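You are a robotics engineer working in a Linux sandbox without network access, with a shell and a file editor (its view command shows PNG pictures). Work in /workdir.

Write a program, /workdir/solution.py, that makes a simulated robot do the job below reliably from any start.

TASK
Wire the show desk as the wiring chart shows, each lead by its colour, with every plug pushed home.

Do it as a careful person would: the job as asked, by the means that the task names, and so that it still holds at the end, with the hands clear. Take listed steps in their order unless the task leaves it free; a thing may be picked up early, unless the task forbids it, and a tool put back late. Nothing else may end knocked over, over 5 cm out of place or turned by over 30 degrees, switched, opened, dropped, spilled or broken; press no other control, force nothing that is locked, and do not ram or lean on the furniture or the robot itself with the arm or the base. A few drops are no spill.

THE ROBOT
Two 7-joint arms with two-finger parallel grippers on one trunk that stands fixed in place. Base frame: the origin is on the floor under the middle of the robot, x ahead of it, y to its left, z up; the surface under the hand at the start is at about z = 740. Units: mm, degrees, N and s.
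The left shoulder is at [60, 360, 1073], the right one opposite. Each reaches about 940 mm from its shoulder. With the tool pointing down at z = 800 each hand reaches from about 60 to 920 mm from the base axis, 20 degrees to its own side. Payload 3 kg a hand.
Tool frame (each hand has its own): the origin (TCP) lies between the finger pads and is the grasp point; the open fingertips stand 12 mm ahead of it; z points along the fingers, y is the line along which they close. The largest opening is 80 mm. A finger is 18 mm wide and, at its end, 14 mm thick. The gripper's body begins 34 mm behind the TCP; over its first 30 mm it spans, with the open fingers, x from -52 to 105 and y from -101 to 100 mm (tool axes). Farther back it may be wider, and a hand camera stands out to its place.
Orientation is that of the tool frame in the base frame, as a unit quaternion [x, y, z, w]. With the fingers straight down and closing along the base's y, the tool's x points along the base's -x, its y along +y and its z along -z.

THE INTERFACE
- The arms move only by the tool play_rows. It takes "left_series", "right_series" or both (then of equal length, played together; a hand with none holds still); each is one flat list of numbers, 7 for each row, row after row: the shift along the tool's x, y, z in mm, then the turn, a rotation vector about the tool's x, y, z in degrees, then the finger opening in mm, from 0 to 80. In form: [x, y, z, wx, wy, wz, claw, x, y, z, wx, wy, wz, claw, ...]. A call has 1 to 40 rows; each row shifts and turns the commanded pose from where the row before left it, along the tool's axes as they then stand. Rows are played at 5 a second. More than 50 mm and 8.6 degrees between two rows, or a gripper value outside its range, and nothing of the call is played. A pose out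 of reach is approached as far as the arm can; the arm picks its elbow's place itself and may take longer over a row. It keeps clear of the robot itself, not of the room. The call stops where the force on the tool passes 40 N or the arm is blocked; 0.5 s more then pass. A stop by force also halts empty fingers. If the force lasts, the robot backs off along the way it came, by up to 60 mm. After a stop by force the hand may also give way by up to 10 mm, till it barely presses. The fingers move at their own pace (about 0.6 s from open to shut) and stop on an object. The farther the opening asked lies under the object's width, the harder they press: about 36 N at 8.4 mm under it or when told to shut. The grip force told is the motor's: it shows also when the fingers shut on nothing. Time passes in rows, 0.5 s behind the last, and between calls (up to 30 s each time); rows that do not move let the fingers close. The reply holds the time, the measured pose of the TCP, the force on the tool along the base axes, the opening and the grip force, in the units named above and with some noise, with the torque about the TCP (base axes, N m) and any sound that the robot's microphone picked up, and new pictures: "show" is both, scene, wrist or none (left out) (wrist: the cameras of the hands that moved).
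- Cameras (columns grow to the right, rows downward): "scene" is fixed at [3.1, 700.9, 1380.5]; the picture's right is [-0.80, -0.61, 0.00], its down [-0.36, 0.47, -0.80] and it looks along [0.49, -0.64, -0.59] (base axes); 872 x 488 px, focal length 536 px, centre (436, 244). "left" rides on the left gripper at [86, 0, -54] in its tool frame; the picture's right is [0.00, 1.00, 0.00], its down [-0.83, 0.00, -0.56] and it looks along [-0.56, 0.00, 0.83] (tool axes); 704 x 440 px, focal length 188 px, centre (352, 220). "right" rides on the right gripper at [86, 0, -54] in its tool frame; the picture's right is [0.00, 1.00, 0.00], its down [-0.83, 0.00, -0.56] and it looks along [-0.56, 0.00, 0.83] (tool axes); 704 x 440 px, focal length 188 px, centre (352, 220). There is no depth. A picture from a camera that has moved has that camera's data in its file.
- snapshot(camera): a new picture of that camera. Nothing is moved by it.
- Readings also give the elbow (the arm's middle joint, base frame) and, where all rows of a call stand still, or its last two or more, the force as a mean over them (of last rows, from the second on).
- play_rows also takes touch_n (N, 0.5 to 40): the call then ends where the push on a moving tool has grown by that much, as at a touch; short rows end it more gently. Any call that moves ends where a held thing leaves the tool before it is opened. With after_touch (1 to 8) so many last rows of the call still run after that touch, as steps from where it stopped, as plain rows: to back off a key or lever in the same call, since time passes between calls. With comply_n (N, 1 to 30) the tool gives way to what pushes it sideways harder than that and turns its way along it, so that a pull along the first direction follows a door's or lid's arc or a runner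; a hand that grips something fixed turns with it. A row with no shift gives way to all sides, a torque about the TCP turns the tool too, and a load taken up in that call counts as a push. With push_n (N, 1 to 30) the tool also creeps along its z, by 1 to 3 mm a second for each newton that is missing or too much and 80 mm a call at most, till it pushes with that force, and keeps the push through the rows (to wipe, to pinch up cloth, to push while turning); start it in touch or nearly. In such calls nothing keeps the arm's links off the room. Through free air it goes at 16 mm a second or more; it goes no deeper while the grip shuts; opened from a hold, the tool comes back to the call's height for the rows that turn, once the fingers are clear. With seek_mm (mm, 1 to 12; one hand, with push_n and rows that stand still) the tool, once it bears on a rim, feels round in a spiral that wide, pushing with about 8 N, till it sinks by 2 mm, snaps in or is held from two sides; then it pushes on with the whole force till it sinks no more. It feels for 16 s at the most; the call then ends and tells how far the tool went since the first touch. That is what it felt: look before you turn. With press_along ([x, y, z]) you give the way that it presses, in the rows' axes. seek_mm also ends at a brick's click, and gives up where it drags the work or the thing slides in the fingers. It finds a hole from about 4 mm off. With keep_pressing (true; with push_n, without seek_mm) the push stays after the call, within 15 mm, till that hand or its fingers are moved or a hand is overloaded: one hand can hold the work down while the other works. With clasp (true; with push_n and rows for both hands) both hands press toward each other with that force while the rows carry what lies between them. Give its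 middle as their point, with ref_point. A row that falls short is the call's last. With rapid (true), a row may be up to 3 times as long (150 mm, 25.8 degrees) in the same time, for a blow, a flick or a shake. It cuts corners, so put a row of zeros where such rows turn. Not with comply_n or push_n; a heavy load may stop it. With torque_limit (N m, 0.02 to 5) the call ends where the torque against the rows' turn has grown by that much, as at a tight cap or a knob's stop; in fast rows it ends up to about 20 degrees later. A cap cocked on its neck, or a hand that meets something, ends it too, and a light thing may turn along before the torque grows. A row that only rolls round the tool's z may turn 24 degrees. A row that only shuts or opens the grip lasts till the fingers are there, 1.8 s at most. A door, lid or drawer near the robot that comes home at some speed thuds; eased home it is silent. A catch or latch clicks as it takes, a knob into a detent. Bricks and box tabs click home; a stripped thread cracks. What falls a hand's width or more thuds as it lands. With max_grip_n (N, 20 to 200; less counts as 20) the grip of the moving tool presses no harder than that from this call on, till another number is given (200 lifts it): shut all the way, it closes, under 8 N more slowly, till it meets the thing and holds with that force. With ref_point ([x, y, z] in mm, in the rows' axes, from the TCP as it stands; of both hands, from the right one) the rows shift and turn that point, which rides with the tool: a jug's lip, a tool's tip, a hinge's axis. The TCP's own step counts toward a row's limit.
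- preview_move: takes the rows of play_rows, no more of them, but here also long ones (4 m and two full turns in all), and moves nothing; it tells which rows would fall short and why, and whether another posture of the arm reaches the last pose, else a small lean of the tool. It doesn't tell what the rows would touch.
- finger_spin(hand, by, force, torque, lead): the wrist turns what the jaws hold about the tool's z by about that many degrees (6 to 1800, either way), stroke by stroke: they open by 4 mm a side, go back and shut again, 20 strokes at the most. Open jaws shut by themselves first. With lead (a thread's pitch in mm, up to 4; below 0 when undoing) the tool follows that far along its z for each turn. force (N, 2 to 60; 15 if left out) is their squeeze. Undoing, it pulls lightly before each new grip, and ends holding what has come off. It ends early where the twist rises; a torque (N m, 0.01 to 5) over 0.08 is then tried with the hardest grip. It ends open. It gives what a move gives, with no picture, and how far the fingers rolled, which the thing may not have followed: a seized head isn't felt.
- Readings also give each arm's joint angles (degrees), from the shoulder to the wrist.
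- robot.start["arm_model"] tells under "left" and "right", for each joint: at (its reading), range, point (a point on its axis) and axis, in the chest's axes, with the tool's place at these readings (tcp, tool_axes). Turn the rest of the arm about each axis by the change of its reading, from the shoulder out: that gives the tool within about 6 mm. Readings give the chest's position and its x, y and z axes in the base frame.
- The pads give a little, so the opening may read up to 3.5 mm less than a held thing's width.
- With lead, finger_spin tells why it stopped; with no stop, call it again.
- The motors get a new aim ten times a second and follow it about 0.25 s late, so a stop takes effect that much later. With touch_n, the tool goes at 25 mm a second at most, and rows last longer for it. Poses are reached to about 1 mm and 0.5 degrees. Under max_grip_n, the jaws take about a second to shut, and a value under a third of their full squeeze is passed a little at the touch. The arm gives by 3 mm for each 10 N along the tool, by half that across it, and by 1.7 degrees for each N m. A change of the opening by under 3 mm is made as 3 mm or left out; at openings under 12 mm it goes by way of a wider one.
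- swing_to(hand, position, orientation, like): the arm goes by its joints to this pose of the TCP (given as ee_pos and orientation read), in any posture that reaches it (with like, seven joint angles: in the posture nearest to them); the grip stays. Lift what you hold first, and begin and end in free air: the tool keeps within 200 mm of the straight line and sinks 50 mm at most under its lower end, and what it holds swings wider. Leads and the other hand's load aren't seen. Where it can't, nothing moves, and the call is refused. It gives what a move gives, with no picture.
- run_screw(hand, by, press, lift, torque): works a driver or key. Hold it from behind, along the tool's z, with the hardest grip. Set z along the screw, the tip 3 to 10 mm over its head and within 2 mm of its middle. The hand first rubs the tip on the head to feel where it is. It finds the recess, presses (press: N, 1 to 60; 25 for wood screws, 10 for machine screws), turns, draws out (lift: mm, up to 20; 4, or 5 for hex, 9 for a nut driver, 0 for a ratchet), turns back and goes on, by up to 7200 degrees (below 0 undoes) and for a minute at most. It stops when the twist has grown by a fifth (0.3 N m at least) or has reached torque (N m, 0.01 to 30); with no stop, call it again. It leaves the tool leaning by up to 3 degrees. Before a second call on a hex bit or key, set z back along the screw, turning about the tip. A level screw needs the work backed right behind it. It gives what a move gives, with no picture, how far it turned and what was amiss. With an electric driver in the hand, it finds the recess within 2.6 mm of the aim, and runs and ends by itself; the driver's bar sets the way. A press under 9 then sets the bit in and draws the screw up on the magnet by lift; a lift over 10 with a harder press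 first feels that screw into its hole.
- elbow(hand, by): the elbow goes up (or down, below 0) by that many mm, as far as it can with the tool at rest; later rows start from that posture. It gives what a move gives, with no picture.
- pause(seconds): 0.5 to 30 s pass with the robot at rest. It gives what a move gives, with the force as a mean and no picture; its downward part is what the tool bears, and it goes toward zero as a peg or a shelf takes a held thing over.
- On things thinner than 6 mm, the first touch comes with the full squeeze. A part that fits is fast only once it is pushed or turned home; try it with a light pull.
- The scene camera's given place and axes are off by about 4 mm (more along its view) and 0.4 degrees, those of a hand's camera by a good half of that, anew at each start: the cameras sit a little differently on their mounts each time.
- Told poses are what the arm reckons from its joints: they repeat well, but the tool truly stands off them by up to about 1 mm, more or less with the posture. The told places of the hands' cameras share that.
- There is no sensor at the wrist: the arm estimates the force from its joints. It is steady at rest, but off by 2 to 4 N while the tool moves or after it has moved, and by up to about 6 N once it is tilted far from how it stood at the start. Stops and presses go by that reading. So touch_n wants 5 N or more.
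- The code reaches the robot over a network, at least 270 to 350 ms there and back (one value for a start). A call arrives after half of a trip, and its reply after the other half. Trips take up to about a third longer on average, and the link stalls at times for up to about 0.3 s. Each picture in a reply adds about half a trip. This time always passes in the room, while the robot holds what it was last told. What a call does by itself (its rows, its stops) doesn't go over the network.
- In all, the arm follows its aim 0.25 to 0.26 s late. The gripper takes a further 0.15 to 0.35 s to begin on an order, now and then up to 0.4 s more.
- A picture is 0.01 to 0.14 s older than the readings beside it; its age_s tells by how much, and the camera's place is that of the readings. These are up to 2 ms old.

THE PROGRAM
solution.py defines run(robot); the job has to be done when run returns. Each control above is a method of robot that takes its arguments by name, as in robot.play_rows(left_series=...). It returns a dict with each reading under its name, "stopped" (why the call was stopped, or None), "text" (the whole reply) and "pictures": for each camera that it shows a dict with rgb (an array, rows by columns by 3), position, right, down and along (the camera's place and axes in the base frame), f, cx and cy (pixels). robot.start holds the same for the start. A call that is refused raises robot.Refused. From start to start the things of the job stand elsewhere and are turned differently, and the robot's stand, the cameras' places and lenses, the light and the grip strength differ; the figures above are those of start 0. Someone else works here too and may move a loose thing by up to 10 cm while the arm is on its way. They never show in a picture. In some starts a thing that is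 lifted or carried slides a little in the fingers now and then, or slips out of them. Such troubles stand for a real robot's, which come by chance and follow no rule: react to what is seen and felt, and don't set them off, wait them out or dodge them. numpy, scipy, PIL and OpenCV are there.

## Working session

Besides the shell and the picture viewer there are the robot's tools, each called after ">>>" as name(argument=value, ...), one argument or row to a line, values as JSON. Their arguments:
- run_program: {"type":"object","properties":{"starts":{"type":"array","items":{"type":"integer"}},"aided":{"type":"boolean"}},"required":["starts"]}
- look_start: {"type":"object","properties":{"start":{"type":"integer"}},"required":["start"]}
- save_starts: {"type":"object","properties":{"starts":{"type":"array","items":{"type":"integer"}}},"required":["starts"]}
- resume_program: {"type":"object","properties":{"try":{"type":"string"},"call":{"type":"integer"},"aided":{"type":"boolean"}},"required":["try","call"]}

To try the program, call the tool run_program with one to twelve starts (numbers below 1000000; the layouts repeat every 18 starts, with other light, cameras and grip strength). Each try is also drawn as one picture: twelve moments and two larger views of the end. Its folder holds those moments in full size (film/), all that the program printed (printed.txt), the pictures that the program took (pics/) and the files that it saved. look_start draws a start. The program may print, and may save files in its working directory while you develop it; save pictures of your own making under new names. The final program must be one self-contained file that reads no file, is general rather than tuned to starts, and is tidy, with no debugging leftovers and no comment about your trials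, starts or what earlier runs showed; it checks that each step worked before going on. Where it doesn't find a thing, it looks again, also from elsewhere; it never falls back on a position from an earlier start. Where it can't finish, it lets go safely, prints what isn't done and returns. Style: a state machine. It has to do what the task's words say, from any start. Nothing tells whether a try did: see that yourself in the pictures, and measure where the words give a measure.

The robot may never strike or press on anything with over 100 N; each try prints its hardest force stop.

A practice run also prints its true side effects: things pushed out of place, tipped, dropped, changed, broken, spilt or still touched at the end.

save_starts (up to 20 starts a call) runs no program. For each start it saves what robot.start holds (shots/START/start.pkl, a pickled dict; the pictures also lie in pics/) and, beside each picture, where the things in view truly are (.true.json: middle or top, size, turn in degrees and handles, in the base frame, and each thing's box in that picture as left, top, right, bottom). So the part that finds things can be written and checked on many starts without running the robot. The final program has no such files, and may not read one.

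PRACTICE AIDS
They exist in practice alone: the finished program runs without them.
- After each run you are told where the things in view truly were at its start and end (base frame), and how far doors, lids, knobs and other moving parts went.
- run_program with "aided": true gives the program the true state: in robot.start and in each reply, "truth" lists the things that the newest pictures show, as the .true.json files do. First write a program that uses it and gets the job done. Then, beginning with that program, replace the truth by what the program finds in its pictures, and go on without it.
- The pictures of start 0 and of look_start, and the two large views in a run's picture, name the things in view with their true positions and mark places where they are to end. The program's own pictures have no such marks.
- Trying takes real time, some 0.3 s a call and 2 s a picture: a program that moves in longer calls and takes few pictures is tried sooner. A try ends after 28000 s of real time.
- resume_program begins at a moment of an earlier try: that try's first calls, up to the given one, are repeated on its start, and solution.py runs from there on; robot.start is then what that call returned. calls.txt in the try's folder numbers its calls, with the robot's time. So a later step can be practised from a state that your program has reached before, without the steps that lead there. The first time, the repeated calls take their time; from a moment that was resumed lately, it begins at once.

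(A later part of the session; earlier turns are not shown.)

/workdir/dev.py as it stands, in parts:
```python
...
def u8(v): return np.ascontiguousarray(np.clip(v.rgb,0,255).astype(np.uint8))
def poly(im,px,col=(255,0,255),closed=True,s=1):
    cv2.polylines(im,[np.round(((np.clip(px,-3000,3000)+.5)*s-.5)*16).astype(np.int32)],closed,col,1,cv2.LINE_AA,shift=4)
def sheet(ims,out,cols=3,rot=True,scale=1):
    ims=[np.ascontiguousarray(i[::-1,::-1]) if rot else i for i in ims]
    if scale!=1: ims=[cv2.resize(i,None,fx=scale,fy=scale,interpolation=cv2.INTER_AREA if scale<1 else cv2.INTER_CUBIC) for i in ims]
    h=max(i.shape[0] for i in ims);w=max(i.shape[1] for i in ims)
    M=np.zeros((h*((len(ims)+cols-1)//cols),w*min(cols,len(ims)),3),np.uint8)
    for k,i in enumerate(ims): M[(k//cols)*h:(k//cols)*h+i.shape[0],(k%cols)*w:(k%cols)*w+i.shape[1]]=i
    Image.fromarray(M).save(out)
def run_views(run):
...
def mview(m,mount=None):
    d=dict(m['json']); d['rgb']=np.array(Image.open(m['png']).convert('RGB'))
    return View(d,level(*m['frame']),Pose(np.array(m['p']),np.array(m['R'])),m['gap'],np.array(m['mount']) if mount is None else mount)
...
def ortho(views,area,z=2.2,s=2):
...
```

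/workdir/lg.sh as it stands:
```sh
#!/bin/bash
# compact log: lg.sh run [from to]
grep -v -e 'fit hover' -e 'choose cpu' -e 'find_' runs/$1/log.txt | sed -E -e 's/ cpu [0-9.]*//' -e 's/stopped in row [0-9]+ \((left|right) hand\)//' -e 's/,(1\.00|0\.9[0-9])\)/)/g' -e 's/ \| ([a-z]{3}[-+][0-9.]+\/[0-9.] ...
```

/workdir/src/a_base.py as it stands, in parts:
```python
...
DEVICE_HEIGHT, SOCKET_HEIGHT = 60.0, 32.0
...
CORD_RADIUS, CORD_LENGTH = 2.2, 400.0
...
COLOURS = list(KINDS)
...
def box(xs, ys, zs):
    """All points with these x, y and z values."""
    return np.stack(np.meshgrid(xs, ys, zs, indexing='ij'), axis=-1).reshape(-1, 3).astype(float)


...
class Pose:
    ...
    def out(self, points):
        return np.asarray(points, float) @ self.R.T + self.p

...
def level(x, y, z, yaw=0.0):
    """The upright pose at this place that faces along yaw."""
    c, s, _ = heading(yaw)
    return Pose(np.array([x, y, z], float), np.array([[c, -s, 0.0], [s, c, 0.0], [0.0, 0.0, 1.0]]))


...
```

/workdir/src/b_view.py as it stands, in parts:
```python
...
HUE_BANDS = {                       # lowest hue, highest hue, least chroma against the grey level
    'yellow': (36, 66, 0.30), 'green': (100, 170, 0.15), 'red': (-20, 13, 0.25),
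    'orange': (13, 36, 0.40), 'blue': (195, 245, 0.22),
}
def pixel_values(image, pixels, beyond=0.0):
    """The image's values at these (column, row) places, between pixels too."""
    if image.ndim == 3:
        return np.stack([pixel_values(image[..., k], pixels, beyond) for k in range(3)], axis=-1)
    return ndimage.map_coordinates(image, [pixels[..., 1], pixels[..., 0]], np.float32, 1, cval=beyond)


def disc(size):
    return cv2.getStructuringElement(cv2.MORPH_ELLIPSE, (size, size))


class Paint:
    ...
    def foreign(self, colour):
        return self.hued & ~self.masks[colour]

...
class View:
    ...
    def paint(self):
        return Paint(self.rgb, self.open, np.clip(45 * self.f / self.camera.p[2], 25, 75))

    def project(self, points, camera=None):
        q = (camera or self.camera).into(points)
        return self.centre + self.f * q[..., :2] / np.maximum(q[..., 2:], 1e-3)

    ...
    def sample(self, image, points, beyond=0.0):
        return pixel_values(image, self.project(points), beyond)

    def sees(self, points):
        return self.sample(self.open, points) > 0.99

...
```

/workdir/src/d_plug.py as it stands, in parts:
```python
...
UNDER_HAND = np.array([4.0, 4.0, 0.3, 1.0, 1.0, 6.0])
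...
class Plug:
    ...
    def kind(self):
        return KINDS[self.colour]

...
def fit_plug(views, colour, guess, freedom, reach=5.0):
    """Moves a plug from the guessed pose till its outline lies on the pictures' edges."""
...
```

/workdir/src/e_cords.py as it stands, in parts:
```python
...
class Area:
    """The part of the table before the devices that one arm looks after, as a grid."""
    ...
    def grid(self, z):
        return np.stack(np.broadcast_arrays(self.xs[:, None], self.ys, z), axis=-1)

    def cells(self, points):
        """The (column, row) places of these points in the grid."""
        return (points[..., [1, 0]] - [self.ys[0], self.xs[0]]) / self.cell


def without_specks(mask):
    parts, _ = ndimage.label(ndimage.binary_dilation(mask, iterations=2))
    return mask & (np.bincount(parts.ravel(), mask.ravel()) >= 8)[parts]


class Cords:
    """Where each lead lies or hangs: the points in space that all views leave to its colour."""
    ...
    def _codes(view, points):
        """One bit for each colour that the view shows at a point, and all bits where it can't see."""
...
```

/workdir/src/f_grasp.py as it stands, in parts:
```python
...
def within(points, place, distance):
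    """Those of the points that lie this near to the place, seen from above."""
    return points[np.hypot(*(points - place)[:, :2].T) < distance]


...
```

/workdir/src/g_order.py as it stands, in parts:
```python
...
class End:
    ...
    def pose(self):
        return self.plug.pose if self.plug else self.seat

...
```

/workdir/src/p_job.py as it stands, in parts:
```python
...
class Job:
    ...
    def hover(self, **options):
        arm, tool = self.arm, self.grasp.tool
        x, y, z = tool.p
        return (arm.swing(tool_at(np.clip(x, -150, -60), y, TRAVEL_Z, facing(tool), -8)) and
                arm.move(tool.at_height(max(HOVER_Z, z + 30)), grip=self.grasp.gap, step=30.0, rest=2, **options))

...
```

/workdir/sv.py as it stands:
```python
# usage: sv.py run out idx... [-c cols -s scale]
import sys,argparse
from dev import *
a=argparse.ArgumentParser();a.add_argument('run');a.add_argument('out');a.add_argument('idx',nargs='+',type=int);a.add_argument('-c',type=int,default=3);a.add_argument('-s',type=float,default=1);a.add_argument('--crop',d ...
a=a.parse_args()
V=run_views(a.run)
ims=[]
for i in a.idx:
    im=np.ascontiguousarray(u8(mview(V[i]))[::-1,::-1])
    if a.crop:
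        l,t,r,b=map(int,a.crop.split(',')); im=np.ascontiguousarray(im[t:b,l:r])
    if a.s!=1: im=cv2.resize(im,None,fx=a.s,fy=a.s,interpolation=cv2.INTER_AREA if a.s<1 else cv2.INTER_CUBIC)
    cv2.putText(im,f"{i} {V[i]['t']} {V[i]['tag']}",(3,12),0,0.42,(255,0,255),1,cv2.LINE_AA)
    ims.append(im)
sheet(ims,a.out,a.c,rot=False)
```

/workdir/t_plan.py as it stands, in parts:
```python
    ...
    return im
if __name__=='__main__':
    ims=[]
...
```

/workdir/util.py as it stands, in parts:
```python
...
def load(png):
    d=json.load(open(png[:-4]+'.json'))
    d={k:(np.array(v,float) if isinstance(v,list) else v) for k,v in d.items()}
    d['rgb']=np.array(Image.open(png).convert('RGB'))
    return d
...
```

View /workdir/v/a.png

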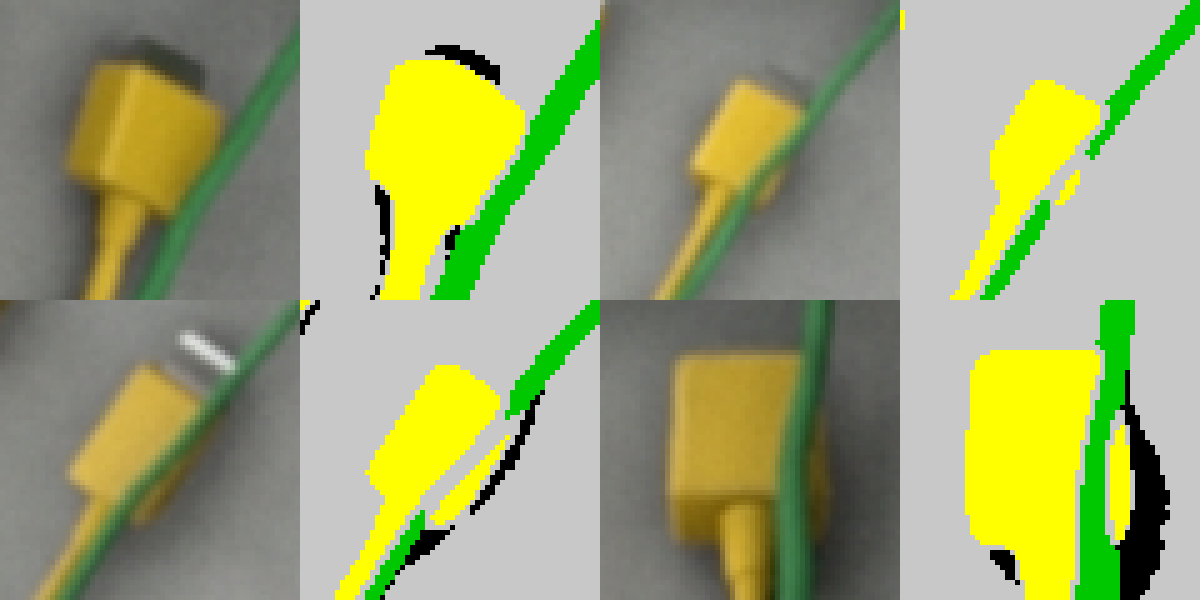

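```bash
cd /workdir && cat > picks.py <<'E'
# all logged picks: run, end, plug, survey view index, hover view index
from dev import *
import re
CN=dict(Y='yellow',G='green',R='red',O='orange',K='black',B='blue')
def picks(run):
    plugs={}; cur=None; out=[]
    for l in open(f'runs/{run}/log.txt'):
        m=re.match(r'[0-9.]+ survey v(\d+) ',l)
        if m:
            for n,x,y,z,yaw,mt in re.findall(r'([A-Z][md])\((-?\d+),(-?\d+),(-?[0-9.]+),(-?\d+),([0-9.]+)\)',l):
                plugs[n]=(int(m.group(1)),Plug(CN[n[0]],level(float(x),float(y),float(z),float(yaw)),float(mt)))
        m=re.match(r'[0-9.]+ choose ([A-Z][md]) ',l)
        if m: cur=m.group(1)
        m=re.search(r'fit hover.* v (\d+)',l)
        if m and cur in plugs: out.append((cur,plugs[cur][1],plugs[cur][0],int(m.group(1))))
    return out
E
cat > t8.py <<'E'
from picks import *
res=[]
for run in sorted(os.listdir('runs')):
    if run[:3] not in ('007','008','009','010'): continue
    V=run_views(run)
    for n,pl,si,hi in picks(run):
        v=mview(V[hi]); p=fit_plug([v],pl.colour,pl.pose,UNDER_HAND); k=p.kind
        w=k.width/2-(2.5 if not k.round else 3.5)
        pts=p.pose.out(box(np.linspace(-12,12,13),np.linspace(-w,w,7),[k.height/2-(1 if k.round else 0)]))
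        ok=v.sees(pts)
        own=v.sample(v.paint.masks[pl.colour],pts)[ok].mean(); fo=v.sample(v.paint.foreign(pl.colour),pts)[ok].mean()
        res.append((run,n,si,hi,own,fo,p.match))
        c=v.project(p.pose.p).astype(int)
        im=np.pad(u8(v),((50,50),(50,50),(0,0)))[c[1]:c[1]+100,c[0]:c[0]+100]
        res[-1]+=(np.ascontiguousarray(im[::-1,::-1]),)
pickle.dump(res,open('v/picks.pkl','wb'))
print(len(res))
bad=sorted([r for r in res if r[4]<0.97],key=lambda r:r[4]); print(len(bad))
ims=[]
for r in bad[:48]:
    im=cv2.resize(r[7],None,fx=1.8,fy=1.8); cv2.putText(im,f'{r[0][:3]}s{r[0][9:]} {r[1]} v{r[3]}',(2,10),0,.38,(255,0,255),1); cv2.putText(im,f'{r[4]:.2f} {r[5]:.2f}',(2,175),0,.38,(255,0,255),1); ims.append(im)
sheet(ims,'v/a.png',8,rot=False)
E
time python3 t8.py
```

```text
311
72/workdir/t8.py:11: RuntimeWarning: Mean of empty slice.
  own=v.sample(v.paint.masks[pl.colour],pts)[ok].mean(); fo=v.sample(v.paint.foreign(pl.colour),pts)[ok].mean()
numpy/_core/_methods.py:144: RuntimeWarning: invalid value encountered in divide
  ret = ret.dtype.type(ret / rcount)

real	1m26.481s
user	1m25.721s
sys	0m0.300s
```

View /workdir/v/a.png

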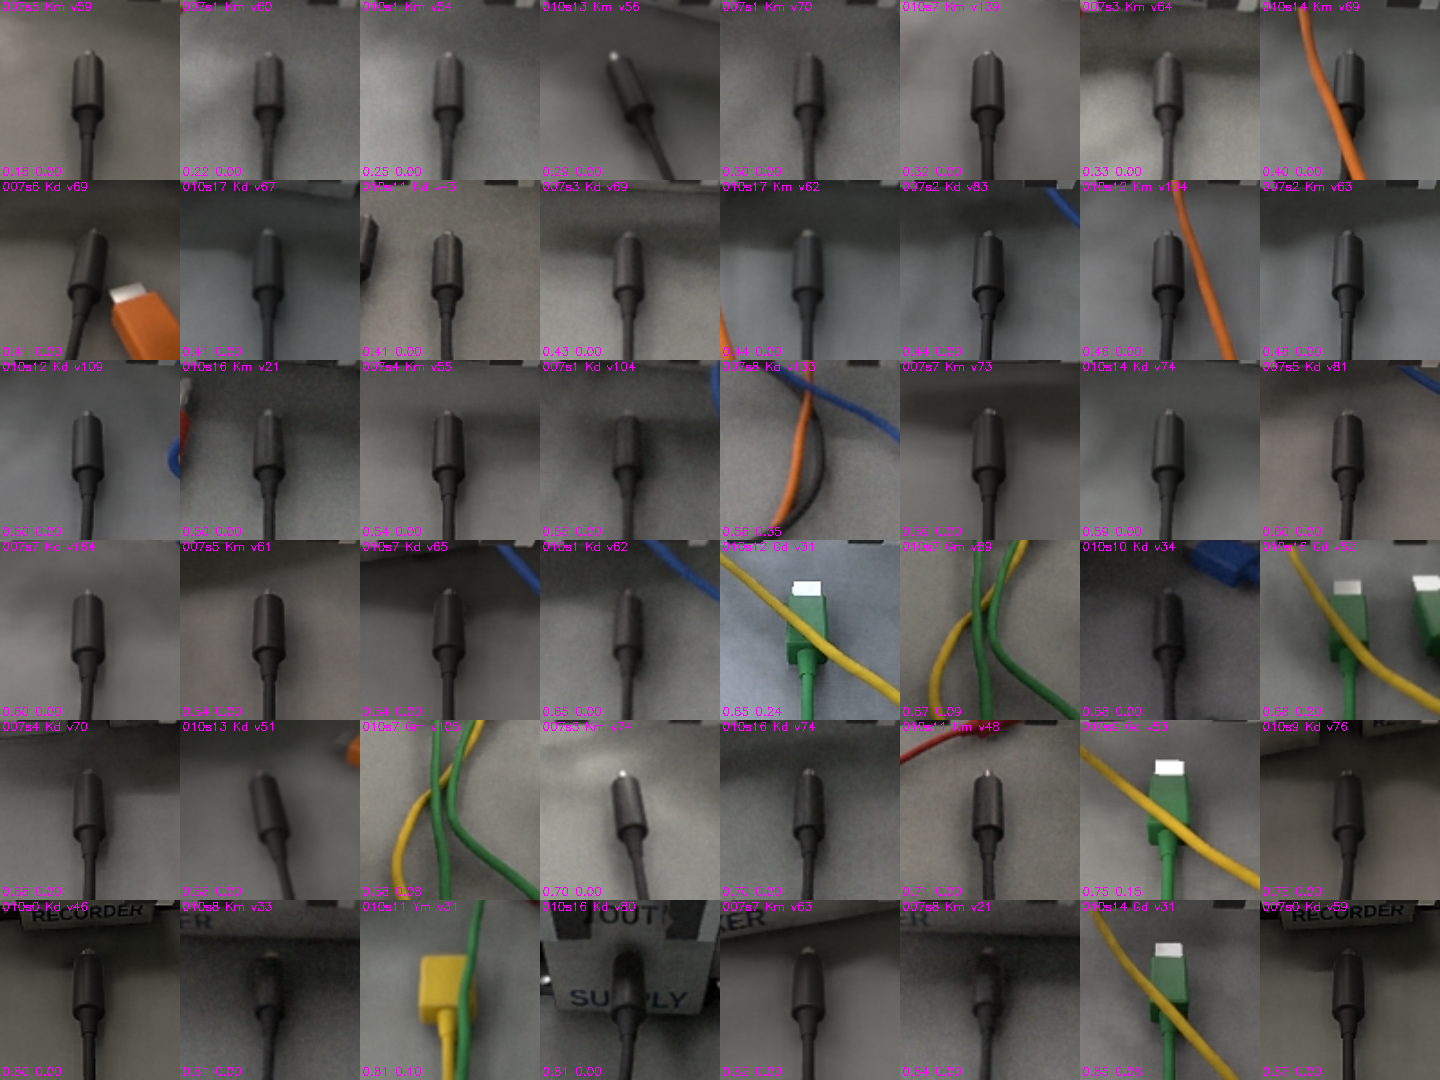

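```bash
cd /workdir && python3 - <<'E'
import pickle
res=pickle.load(open('v/picks.pkl','rb'))
for r in res:
    if r[5]>0.005 or (r[1][0]!='K' and r[4]<0.97): print(r[:4],'%.2f %.2f %.2f'%r[4:7])
E
for a in "12 170 240" "14 170 240"; do set -- $a; echo == $1; ./lg.sh 010_start$1 $2 $3; done;  python3 sv.py 010_start12 v/a.png 31 32 33 34 -c 4 -s 0.55; python3 sv.py 010_start14 v/b.png 31 32 33 34 -c 4 -s 0.55; python3 sv.py 010_start16 v/c.png 52 53 54 55 -c 4 -s 0.55;  python3 sv.py 010_start8 v/d.png 53 54 55 56 -c 4 -s 0.55; python3 -c "
from PIL import Image;import numpy as np
Image.fromarray(np.vstack([np.array(Image.open(f'v/{x}.png')) for x in 'abcd'])).save('v/a.png')"
```

```text
('007_start0', 'Gd', 167, 170) 0.97 0.00 0.97
('007_start0', 'Gm', 182, 185) 0.96 0.00 1.00
('007_start1', 'Gd', 23, 26) 0.97 0.00 1.00
('007_start1', 'Gm', 153, 156) 0.94 0.00 0.88
('007_start2', 'Gd', 27, 30) 0.96 0.00 1.00
('007_start4', 'Bm', 72, 75) 0.96 0.00 1.00
('007_start6', 'Bm', 79, 82) 0.96 0.00 0.95
('007_start7', 'Gm', 81, 84) 0.96 0.00 1.00
('007_start7', 'Gm', 122, 125) 0.96 0.00 1.00
('007_start8', 'Kd', 130, 133) 0.58 0.35 0.96
('010_start0', 'Gm', 33, 36) 0.93 0.00 0.88
('010_start0', 'Gm', 76, 79) 0.96 0.00 1.00
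('010_start1', 'Gd', 95, 98) 0.94 0.00 0.98
('010_start10', 'Bd', 91, 94) 0.95 0.00 0.87
('010_start11', 'Gm', 18, 21) 0.93 0.00 0.82
('010_start11', 'Gd', 23, 26) 0.95 0.00 0.98
('010_start11', 'Ym', 28, 31) 0.81 0.10 0.97
('010_start12', 'Gd', 28, 31) 0.65 0.24 0.99
('010_start13', 'Gm', 38, 41) 0.97 0.00 0.92
('010_start13', 'Gd', 93, 96) 0.95 0.00 0.94
('010_start14', 'Gd', 28, 31) 0.85 0.08 1.00
('010_start16', 'Gd', 49, 52) 0.68 0.20 0.98
('010_start16', 'Od', 81, 84) 0.93 0.00 0.92
('010_start17', 'Bm', 69, 72) 0.95 0.00 0.94
('010_start7', 'Gd', 76, 79) 0.88 0.05 1.00
('010_start7', 'Gm', 86, 89) 0.67 0.09 0.47
('010_start7', 'Gm', 102, 105) 0.68 0.08 0.47
('010_start9', 'Gd', 50, 53) 0.75 0.15 1.00
== 12
179.2 survey v28 Ym= Yd= Gm(-138,266,7.9,-2) Gd(-136,326,7.7,-2) Rm(-66,51,8.3,-3) Rd(-63,111,8.2,-3)
179.2 choose Gd try1 at [-138.8 326.2 18.5] yaw -2 tilt 8 gap 25 cost 0.30 | Gd:0.3 Rd:0.8
189.8 pick tcp [-137.8 326.3 17.9] yaw -2.2 tilt 8.1 gap 15.4
 ! short 191.4 [-144.2 328.7 74.5] [3.3 0.3]
 ! short 193.4 [-112.7 343.7 81.3] [3.6 0.2]
 fit hand [0.6 0. 4.6] [-0.1 2.3 -0.8] m 1.00 v 32
 ! 204.6 [-18.9 345.3 39.8] F [-0.8, 2.7, 2.8] gap 15.0 ['the left : [10.0, -0.3, 1.7]', 'heard: snap', ': sank; ']
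204.6 push tcp [-18.9 345.3 39.8] yaw 0.1 tilt 7.2 gap 15.0 standoff 2.4
220.2 survey v33 Ym= Yd= Gm(-127,255,8.1,-39) Gd= Rm(-66,51,8.3,-3) Rd(-63,111,8.3,-3)
220.2 choose Gm try1 at [-129.3 256.7 18.5] yaw -39 tilt 8 gap 25 cost 0.30 | Gm:0.3 Rd:0.8
231.4 pick tcp [-129. 256.6 18.1] yaw -39.0 tilt 7.8 gap 15.0
 ! short 235.9 [-107. 103.9 79. ] [7.9 0.5]
 fit hand [ 0.2 0.5 -0.2] [-1. 0.4 0.9] m 1.00 v 37
 ! short 238.1 [-39. 89.4 76.2] [7.4 0.8]
 ! 245.8 [-16.5 96.4 43.4] F [-0.9, 2.3, 0.3] gap 15.0 ['the left : [8.8, -0.3, 0.9]', 'heard: snap', ': sank; ']
== 14
177.2 survey v28 Ym= Yd= Gm(-93,279,7.2,5) Gd(-98,338,7.0,5) Rm(-103,58,8.3,-35) Rd(-80,128,8.9,-54)
177.2 choose Gd try1 at [-100.9 338.1 18.5] yaw 5 tilt 8 gap 25 cost 0.30 | Gd:0.3 Rd:X Bm:0.3
187.4 pick tcp [-100.3 338.6 17.8] yaw 4.6 tilt 7.9 gap 16.8
202.5 survey v32 Ym= Yd= Gm(-93,279,7.6,5) Gd(-91,337,7.3,12) Rm(-103,58,8.0,-36) Rd(-79,130,8.7,-58)
202.5 choose Rd try1 at [-201.4 228.5 14.3] yaw -10 tilt 8 gap 12 cost 0.63 TUG to [-261.4 175.7 21.3] | Gd:0.3 Rd:X Bm:0.3 -> tug
218.7 tug tcp [-262. 175.3 16.5] yaw 15.0 tilt 8.2 gap 3.0
235.2 survey v35 Ym= Yd= Gm(-92,279,7.2,5) Gd(-88,330,7.0,5) Rm(-104,59,7.7,-26) Rd(-106,145,8.0,-51)
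235.2 choose Rd try2 at [-108.2 147.2 18.5] yaw -51 tilt 8 gap 24 cost 0.40 | Gd:0.3 Rd:0.4 Bm:0.3
```

View /workdir/v/a.png

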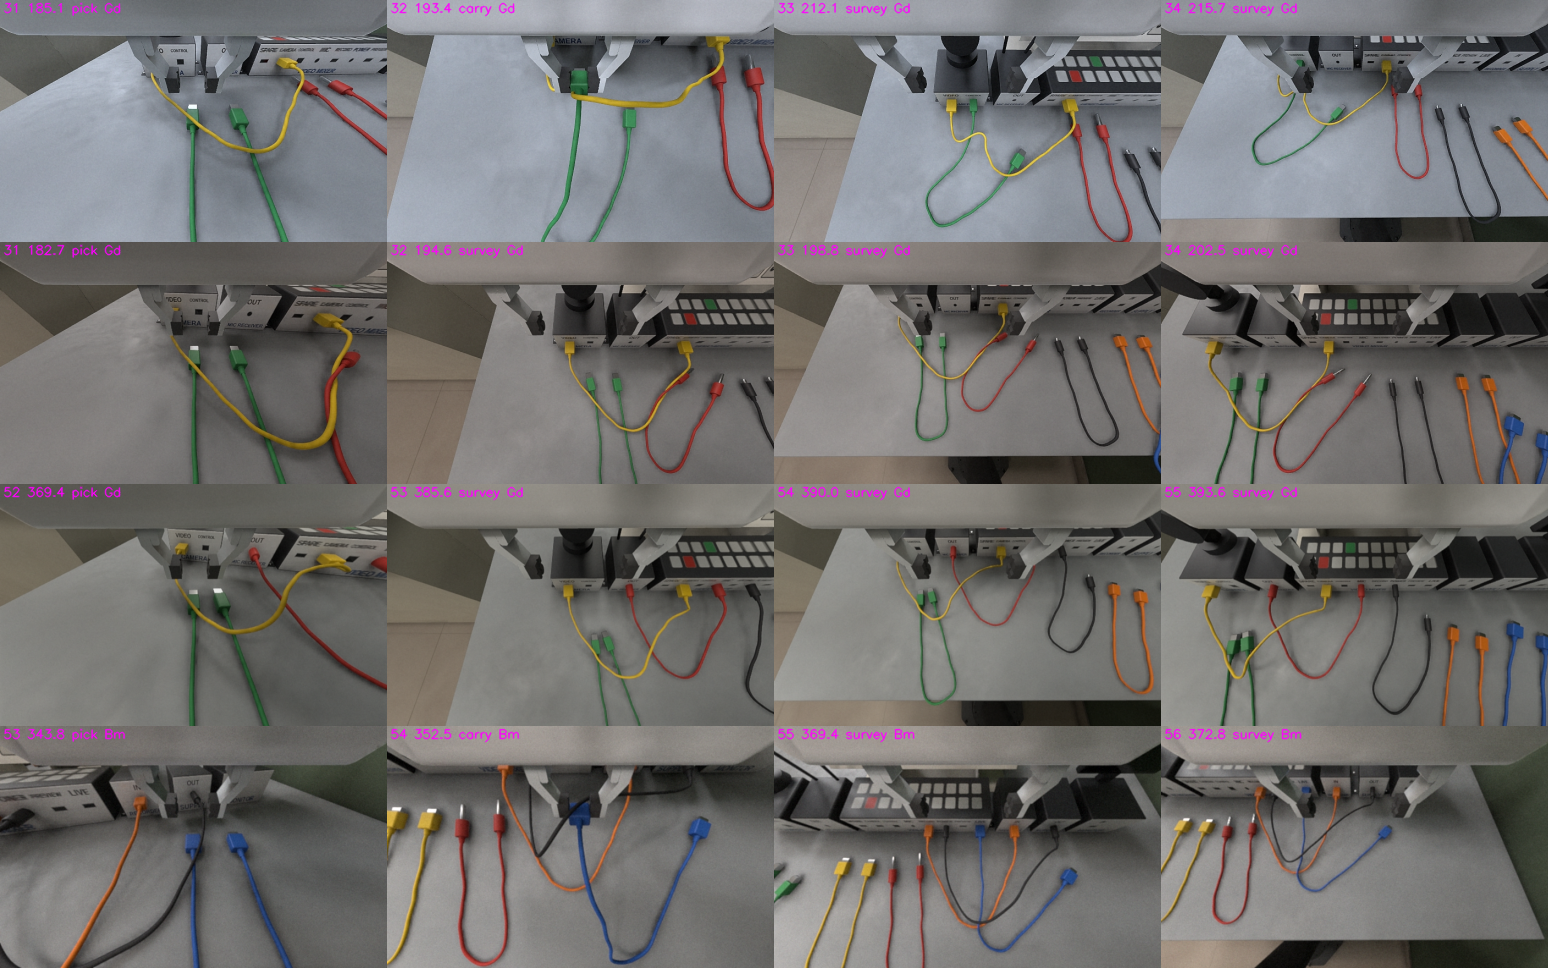

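```bash
cd /workdir && cat > t9.py <<'E'
# project the cord map into the hover view, and show it from above with heights
from picks import *
def show(run,hi,maker):
    V=run_views(run); n,pl,si,hi=[p for p in picks(run) if p[3]==hi][0]
    vs=[mview(m) for m in V[si:si+3]]; h=mview(V[hi]); side=1 if V[hi]['hand']=='left' else -1
    C=maker(vs,h,Area(side))
    c=h.project(pl.pose.p).astype(int); S=2.2; R=70
    im=cv2.resize(np.pad(u8(h),((R,R),(R,R),(0,0)))[c[1]:c[1]+2*R,c[0]:c[0]+2*R],None,fx=S,fy=S); top=np.full_like(im,220)
    f=lambda p:((pl.pose.p-p)[...,[1,0]]*3+R*S)
    for col,P in C.points.items():
        if col==pl.colour: continue
        P=within(P,pl.pose.p,70)
        for p,q in zip(P,(h.project(P)-c+R+.5)*S):
            cv2.circle(im,(int(q[0]),int(q[1])),1,(255,0,255) if p[2]>5 else (0,255,255),-1)
            t=f(p); cv2.rectangle(top,(int(t[0])-3,int(t[1])-3),(int(t[0])+2,int(t[1])+2),cv2.applyColorMap(np.uint8([[min(p[2]/32,1)*255]]),cv2.COLORMAP_JET)[0,0][::-1].tolist(),-1)
    poly(top,f(pl.pose.out(box([-14,14],np.array([-.5,.5])*pl.kind.width,[0])[[0,1,3,2]])),(0,0,0))
    im=np.ascontiguousarray(im[::-1,::-1]); cv2.putText(im,f'{run} {n} v{hi}',(2,12),0,.45,(255,255,255),1)
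    return np.vstack([im,top])
CASES=[('010_start11',31),('010_start12',31),('010_start14',31),('010_start16',52),('010_start9',53),('010_start8',53),('010_start7',79),('010_start14',69),('010_start12',104),('010_start1',62)]
if __name__=='__main__':
    sheet([show(r,i,(lambda vs,h,A:Cords(vs+[h],A)) if sys.argv[1:] else (lambda vs,h,A:Cords(vs,A))) for r,i in CASES],'v/a.png',5,rot=False)
E
python3 t9.py
```

```text
(no output)
```

View /workdir/v/a.png

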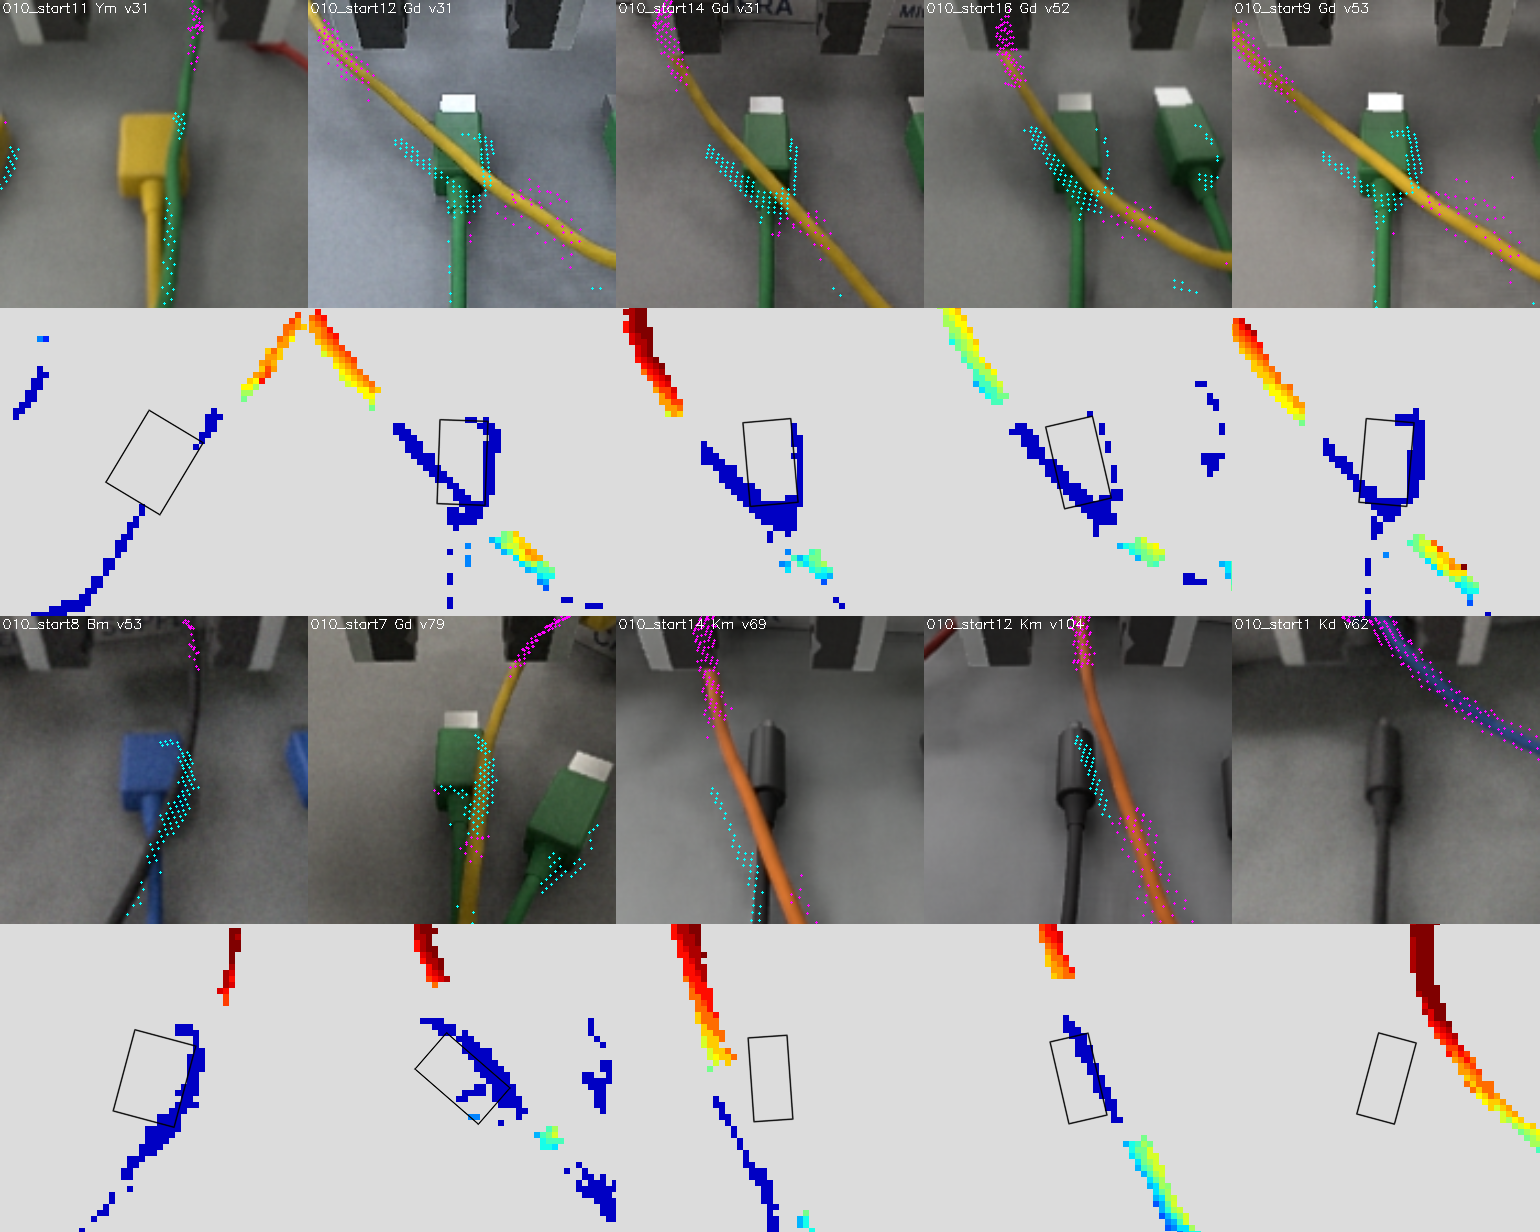

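```bash
cd /workdir && cat > t10.py <<'E'
from t9 import *
HUE_BANDS['green']=(72,170,0.15)
PAR=dict(sig=1.3,neutral=0.3,eps=0.06,prior=0.002,least=0.5)
class Cords2(Cords):
    def __init__(self, views, area):
        self.area = area
        space = np.stack([area.grid(z) for z in np.arange(CORD_RADIUS, SOCKET_HEIGHT + 24, 2.5)])
        codes = [self._codes(view, space) for view in views]
        possible = np.all(codes, axis=0)
        needed = np.where((space[..., 2] == CORD_RADIUS) & (space[..., 0] < -240), 1, 2)
        self.points, self.maps = {}, {}
        for bit, colour in enumerate(COLOURS):
            points = space[possible & (sum(code >> bit & 1 for code in codes) >= needed)]
            pixels = [view.project(points) for view in views]
            own = [pixel_values(self._ridge(view, colour), px) for view, px in zip(views, pixels)]
            score = np.mean(np.maximum(own, PAR['neutral']), axis=0) - PAR['prior'] * points[:, 2]
            keep = score > PAR['least'] - 0.2*(points[:,0]<-240)
            for view, px, seen in zip(views, pixels, own):
                index = tuple(np.clip(np.round(px[:, ::-1]).astype(int), 0, np.array(view.grey.shape) - 1).T)
                best = np.zeros(view.grey.shape, np.float32)
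                np.maximum.at(best, index, score)
                keep &= (score > cv2.dilate(best, disc(3))[index] - PAR['eps']) | (seen < 0.5)
            points = points[keep]
            index = tuple(np.round(area.cells(points)).astype(int).T[::-1])
            count, total = np.zeros((2,) + space.shape[1:3])
            np.add.at(count, index, 1); np.add.at(total, index, points[:, 2])
            self.maps[colour] = without_specks(count > 0)
            self.points[colour] = area.grid(total / np.maximum(count, 1))[self.maps[colour]]
    @staticmethod
    def _ridge(view, colour):
        mask = view.paint.masks[colour]
        if colour=='black':
            light = view.paint.rgb.max(axis=2)
            mask = mask | view.open & (light < 0.62 * cv2.morphologyEx(light, cv2.MORPH_CLOSE, disc(9)))
        soft = cv2.GaussianBlur(mask.astype(np.float32), (0, 0), PAR['sig'])
        return soft / np.maximum(cv2.dilate(soft, disc(7)), 0.3)
if __name__=='__main__':
    t=time.time()
    sheet([show(r,i,(lambda vs,h,A:Cords2(vs+[h],A)) if sys.argv[1:] else (lambda vs,h,A:Cords2(vs,A))) for r,i in CASES],'v/a.png',5,rot=False); print(time.time()-t)
E
python3 t10.py
```

```text
12.472979068756104
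```

View /workdir/v/a.png

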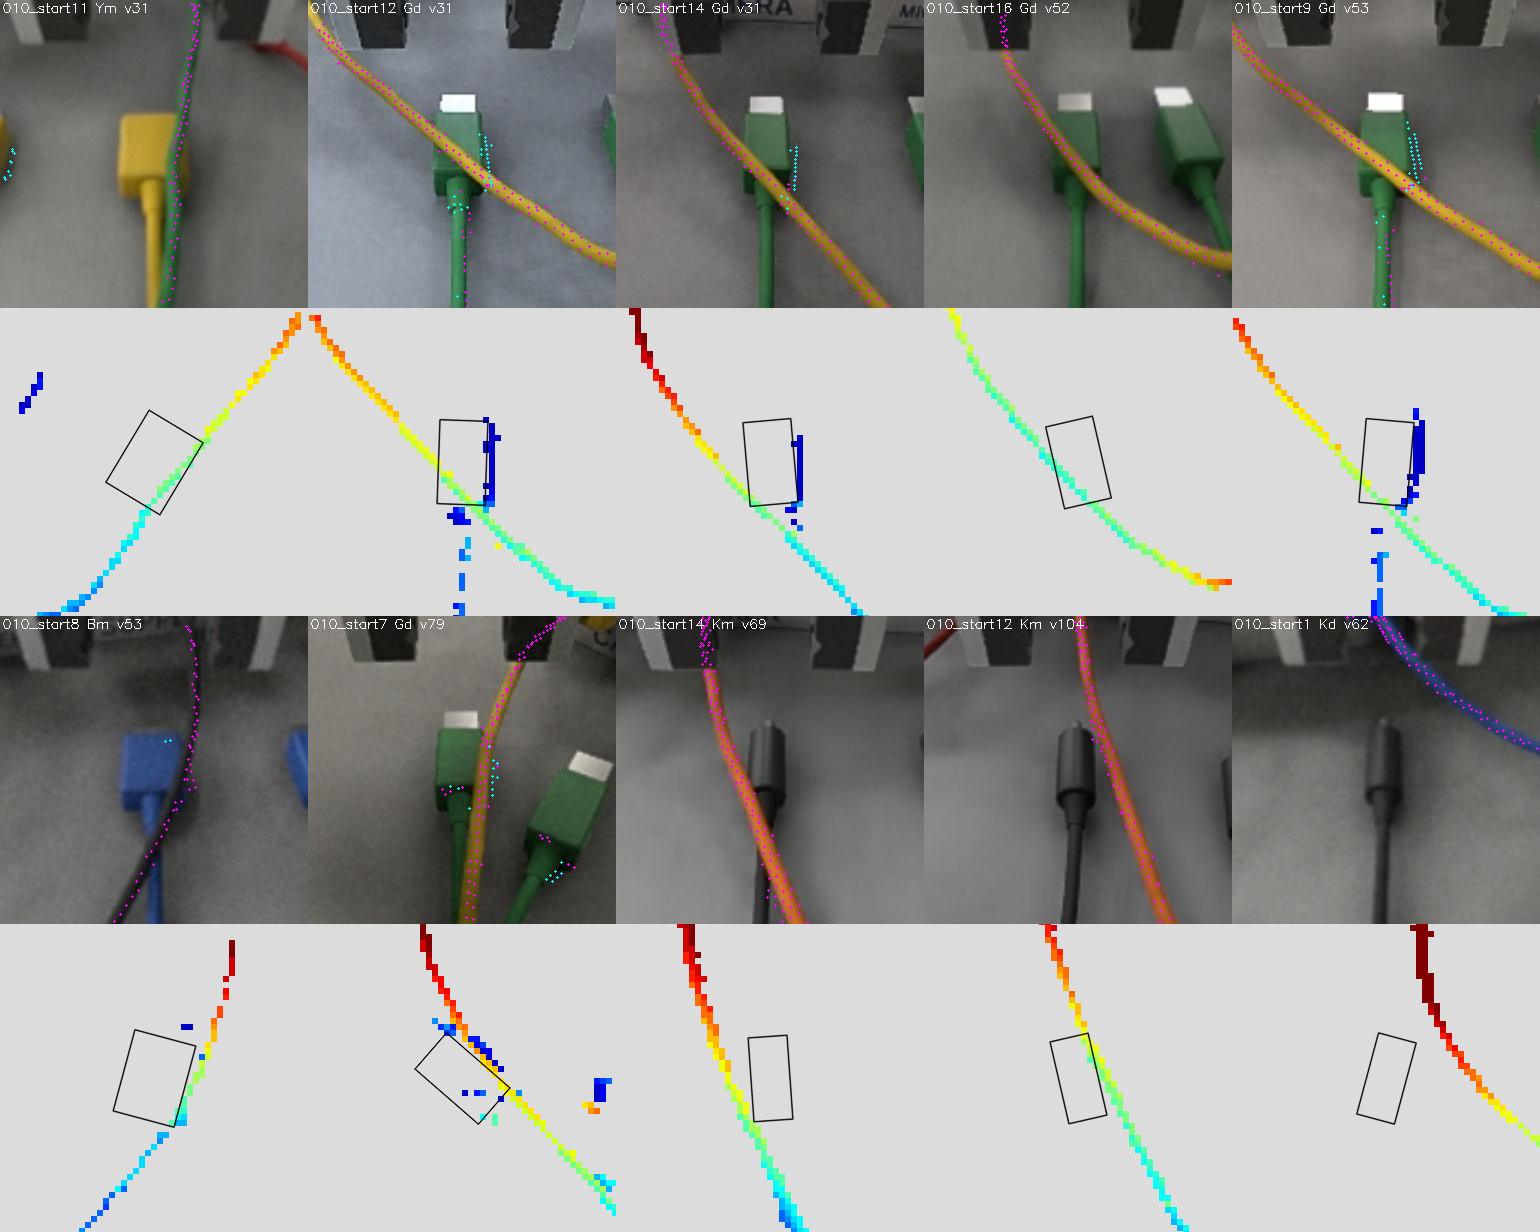

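```bash
cd /workdir && cp -r src old/src_010 && cat > t11.py <<'E'
from t10 import *
def whole(run,i,K):
    V=run_views(run); vs=[mview(m) for m in V[i:i+3]]; A=Area(1 if V[i]['hand']=='left' else -1)
    t=time.time(); C=K(vs,A); dt=time.time()-t
    im,f=ortho(vs,A,s=1.1); top=np.full_like(im,220)
    for col,P in C.points.items():
        for p,t in zip(P,f(P)):
            c=cv2.applyColorMap(np.uint8([[min(p[2]/32,1)*255]]),cv2.COLORMAP_JET)[0,0][::-1].tolist()
            cv2.rectangle(top,(int(t[0])-1,int(t[1])-1),(int(t[0]),int(t[1])),c,-1)
    cv2.putText(top,f'{run}:{i} {dt:.1f}s',(2,12),0,.45,(0,0,0),1)
    return [im,top]
if __name__=='__main__':
    sheet(sum([whole(a.split(':')[0],int(a.split(':')[1]),Cords2) for a in sys.argv[1:]],[]),'v/a.png',2,rot=False)
E
python3 t11.py 010_start11:37 010_start11:40 010_start8:50 010_start7:86
```

```text
(no output)
```

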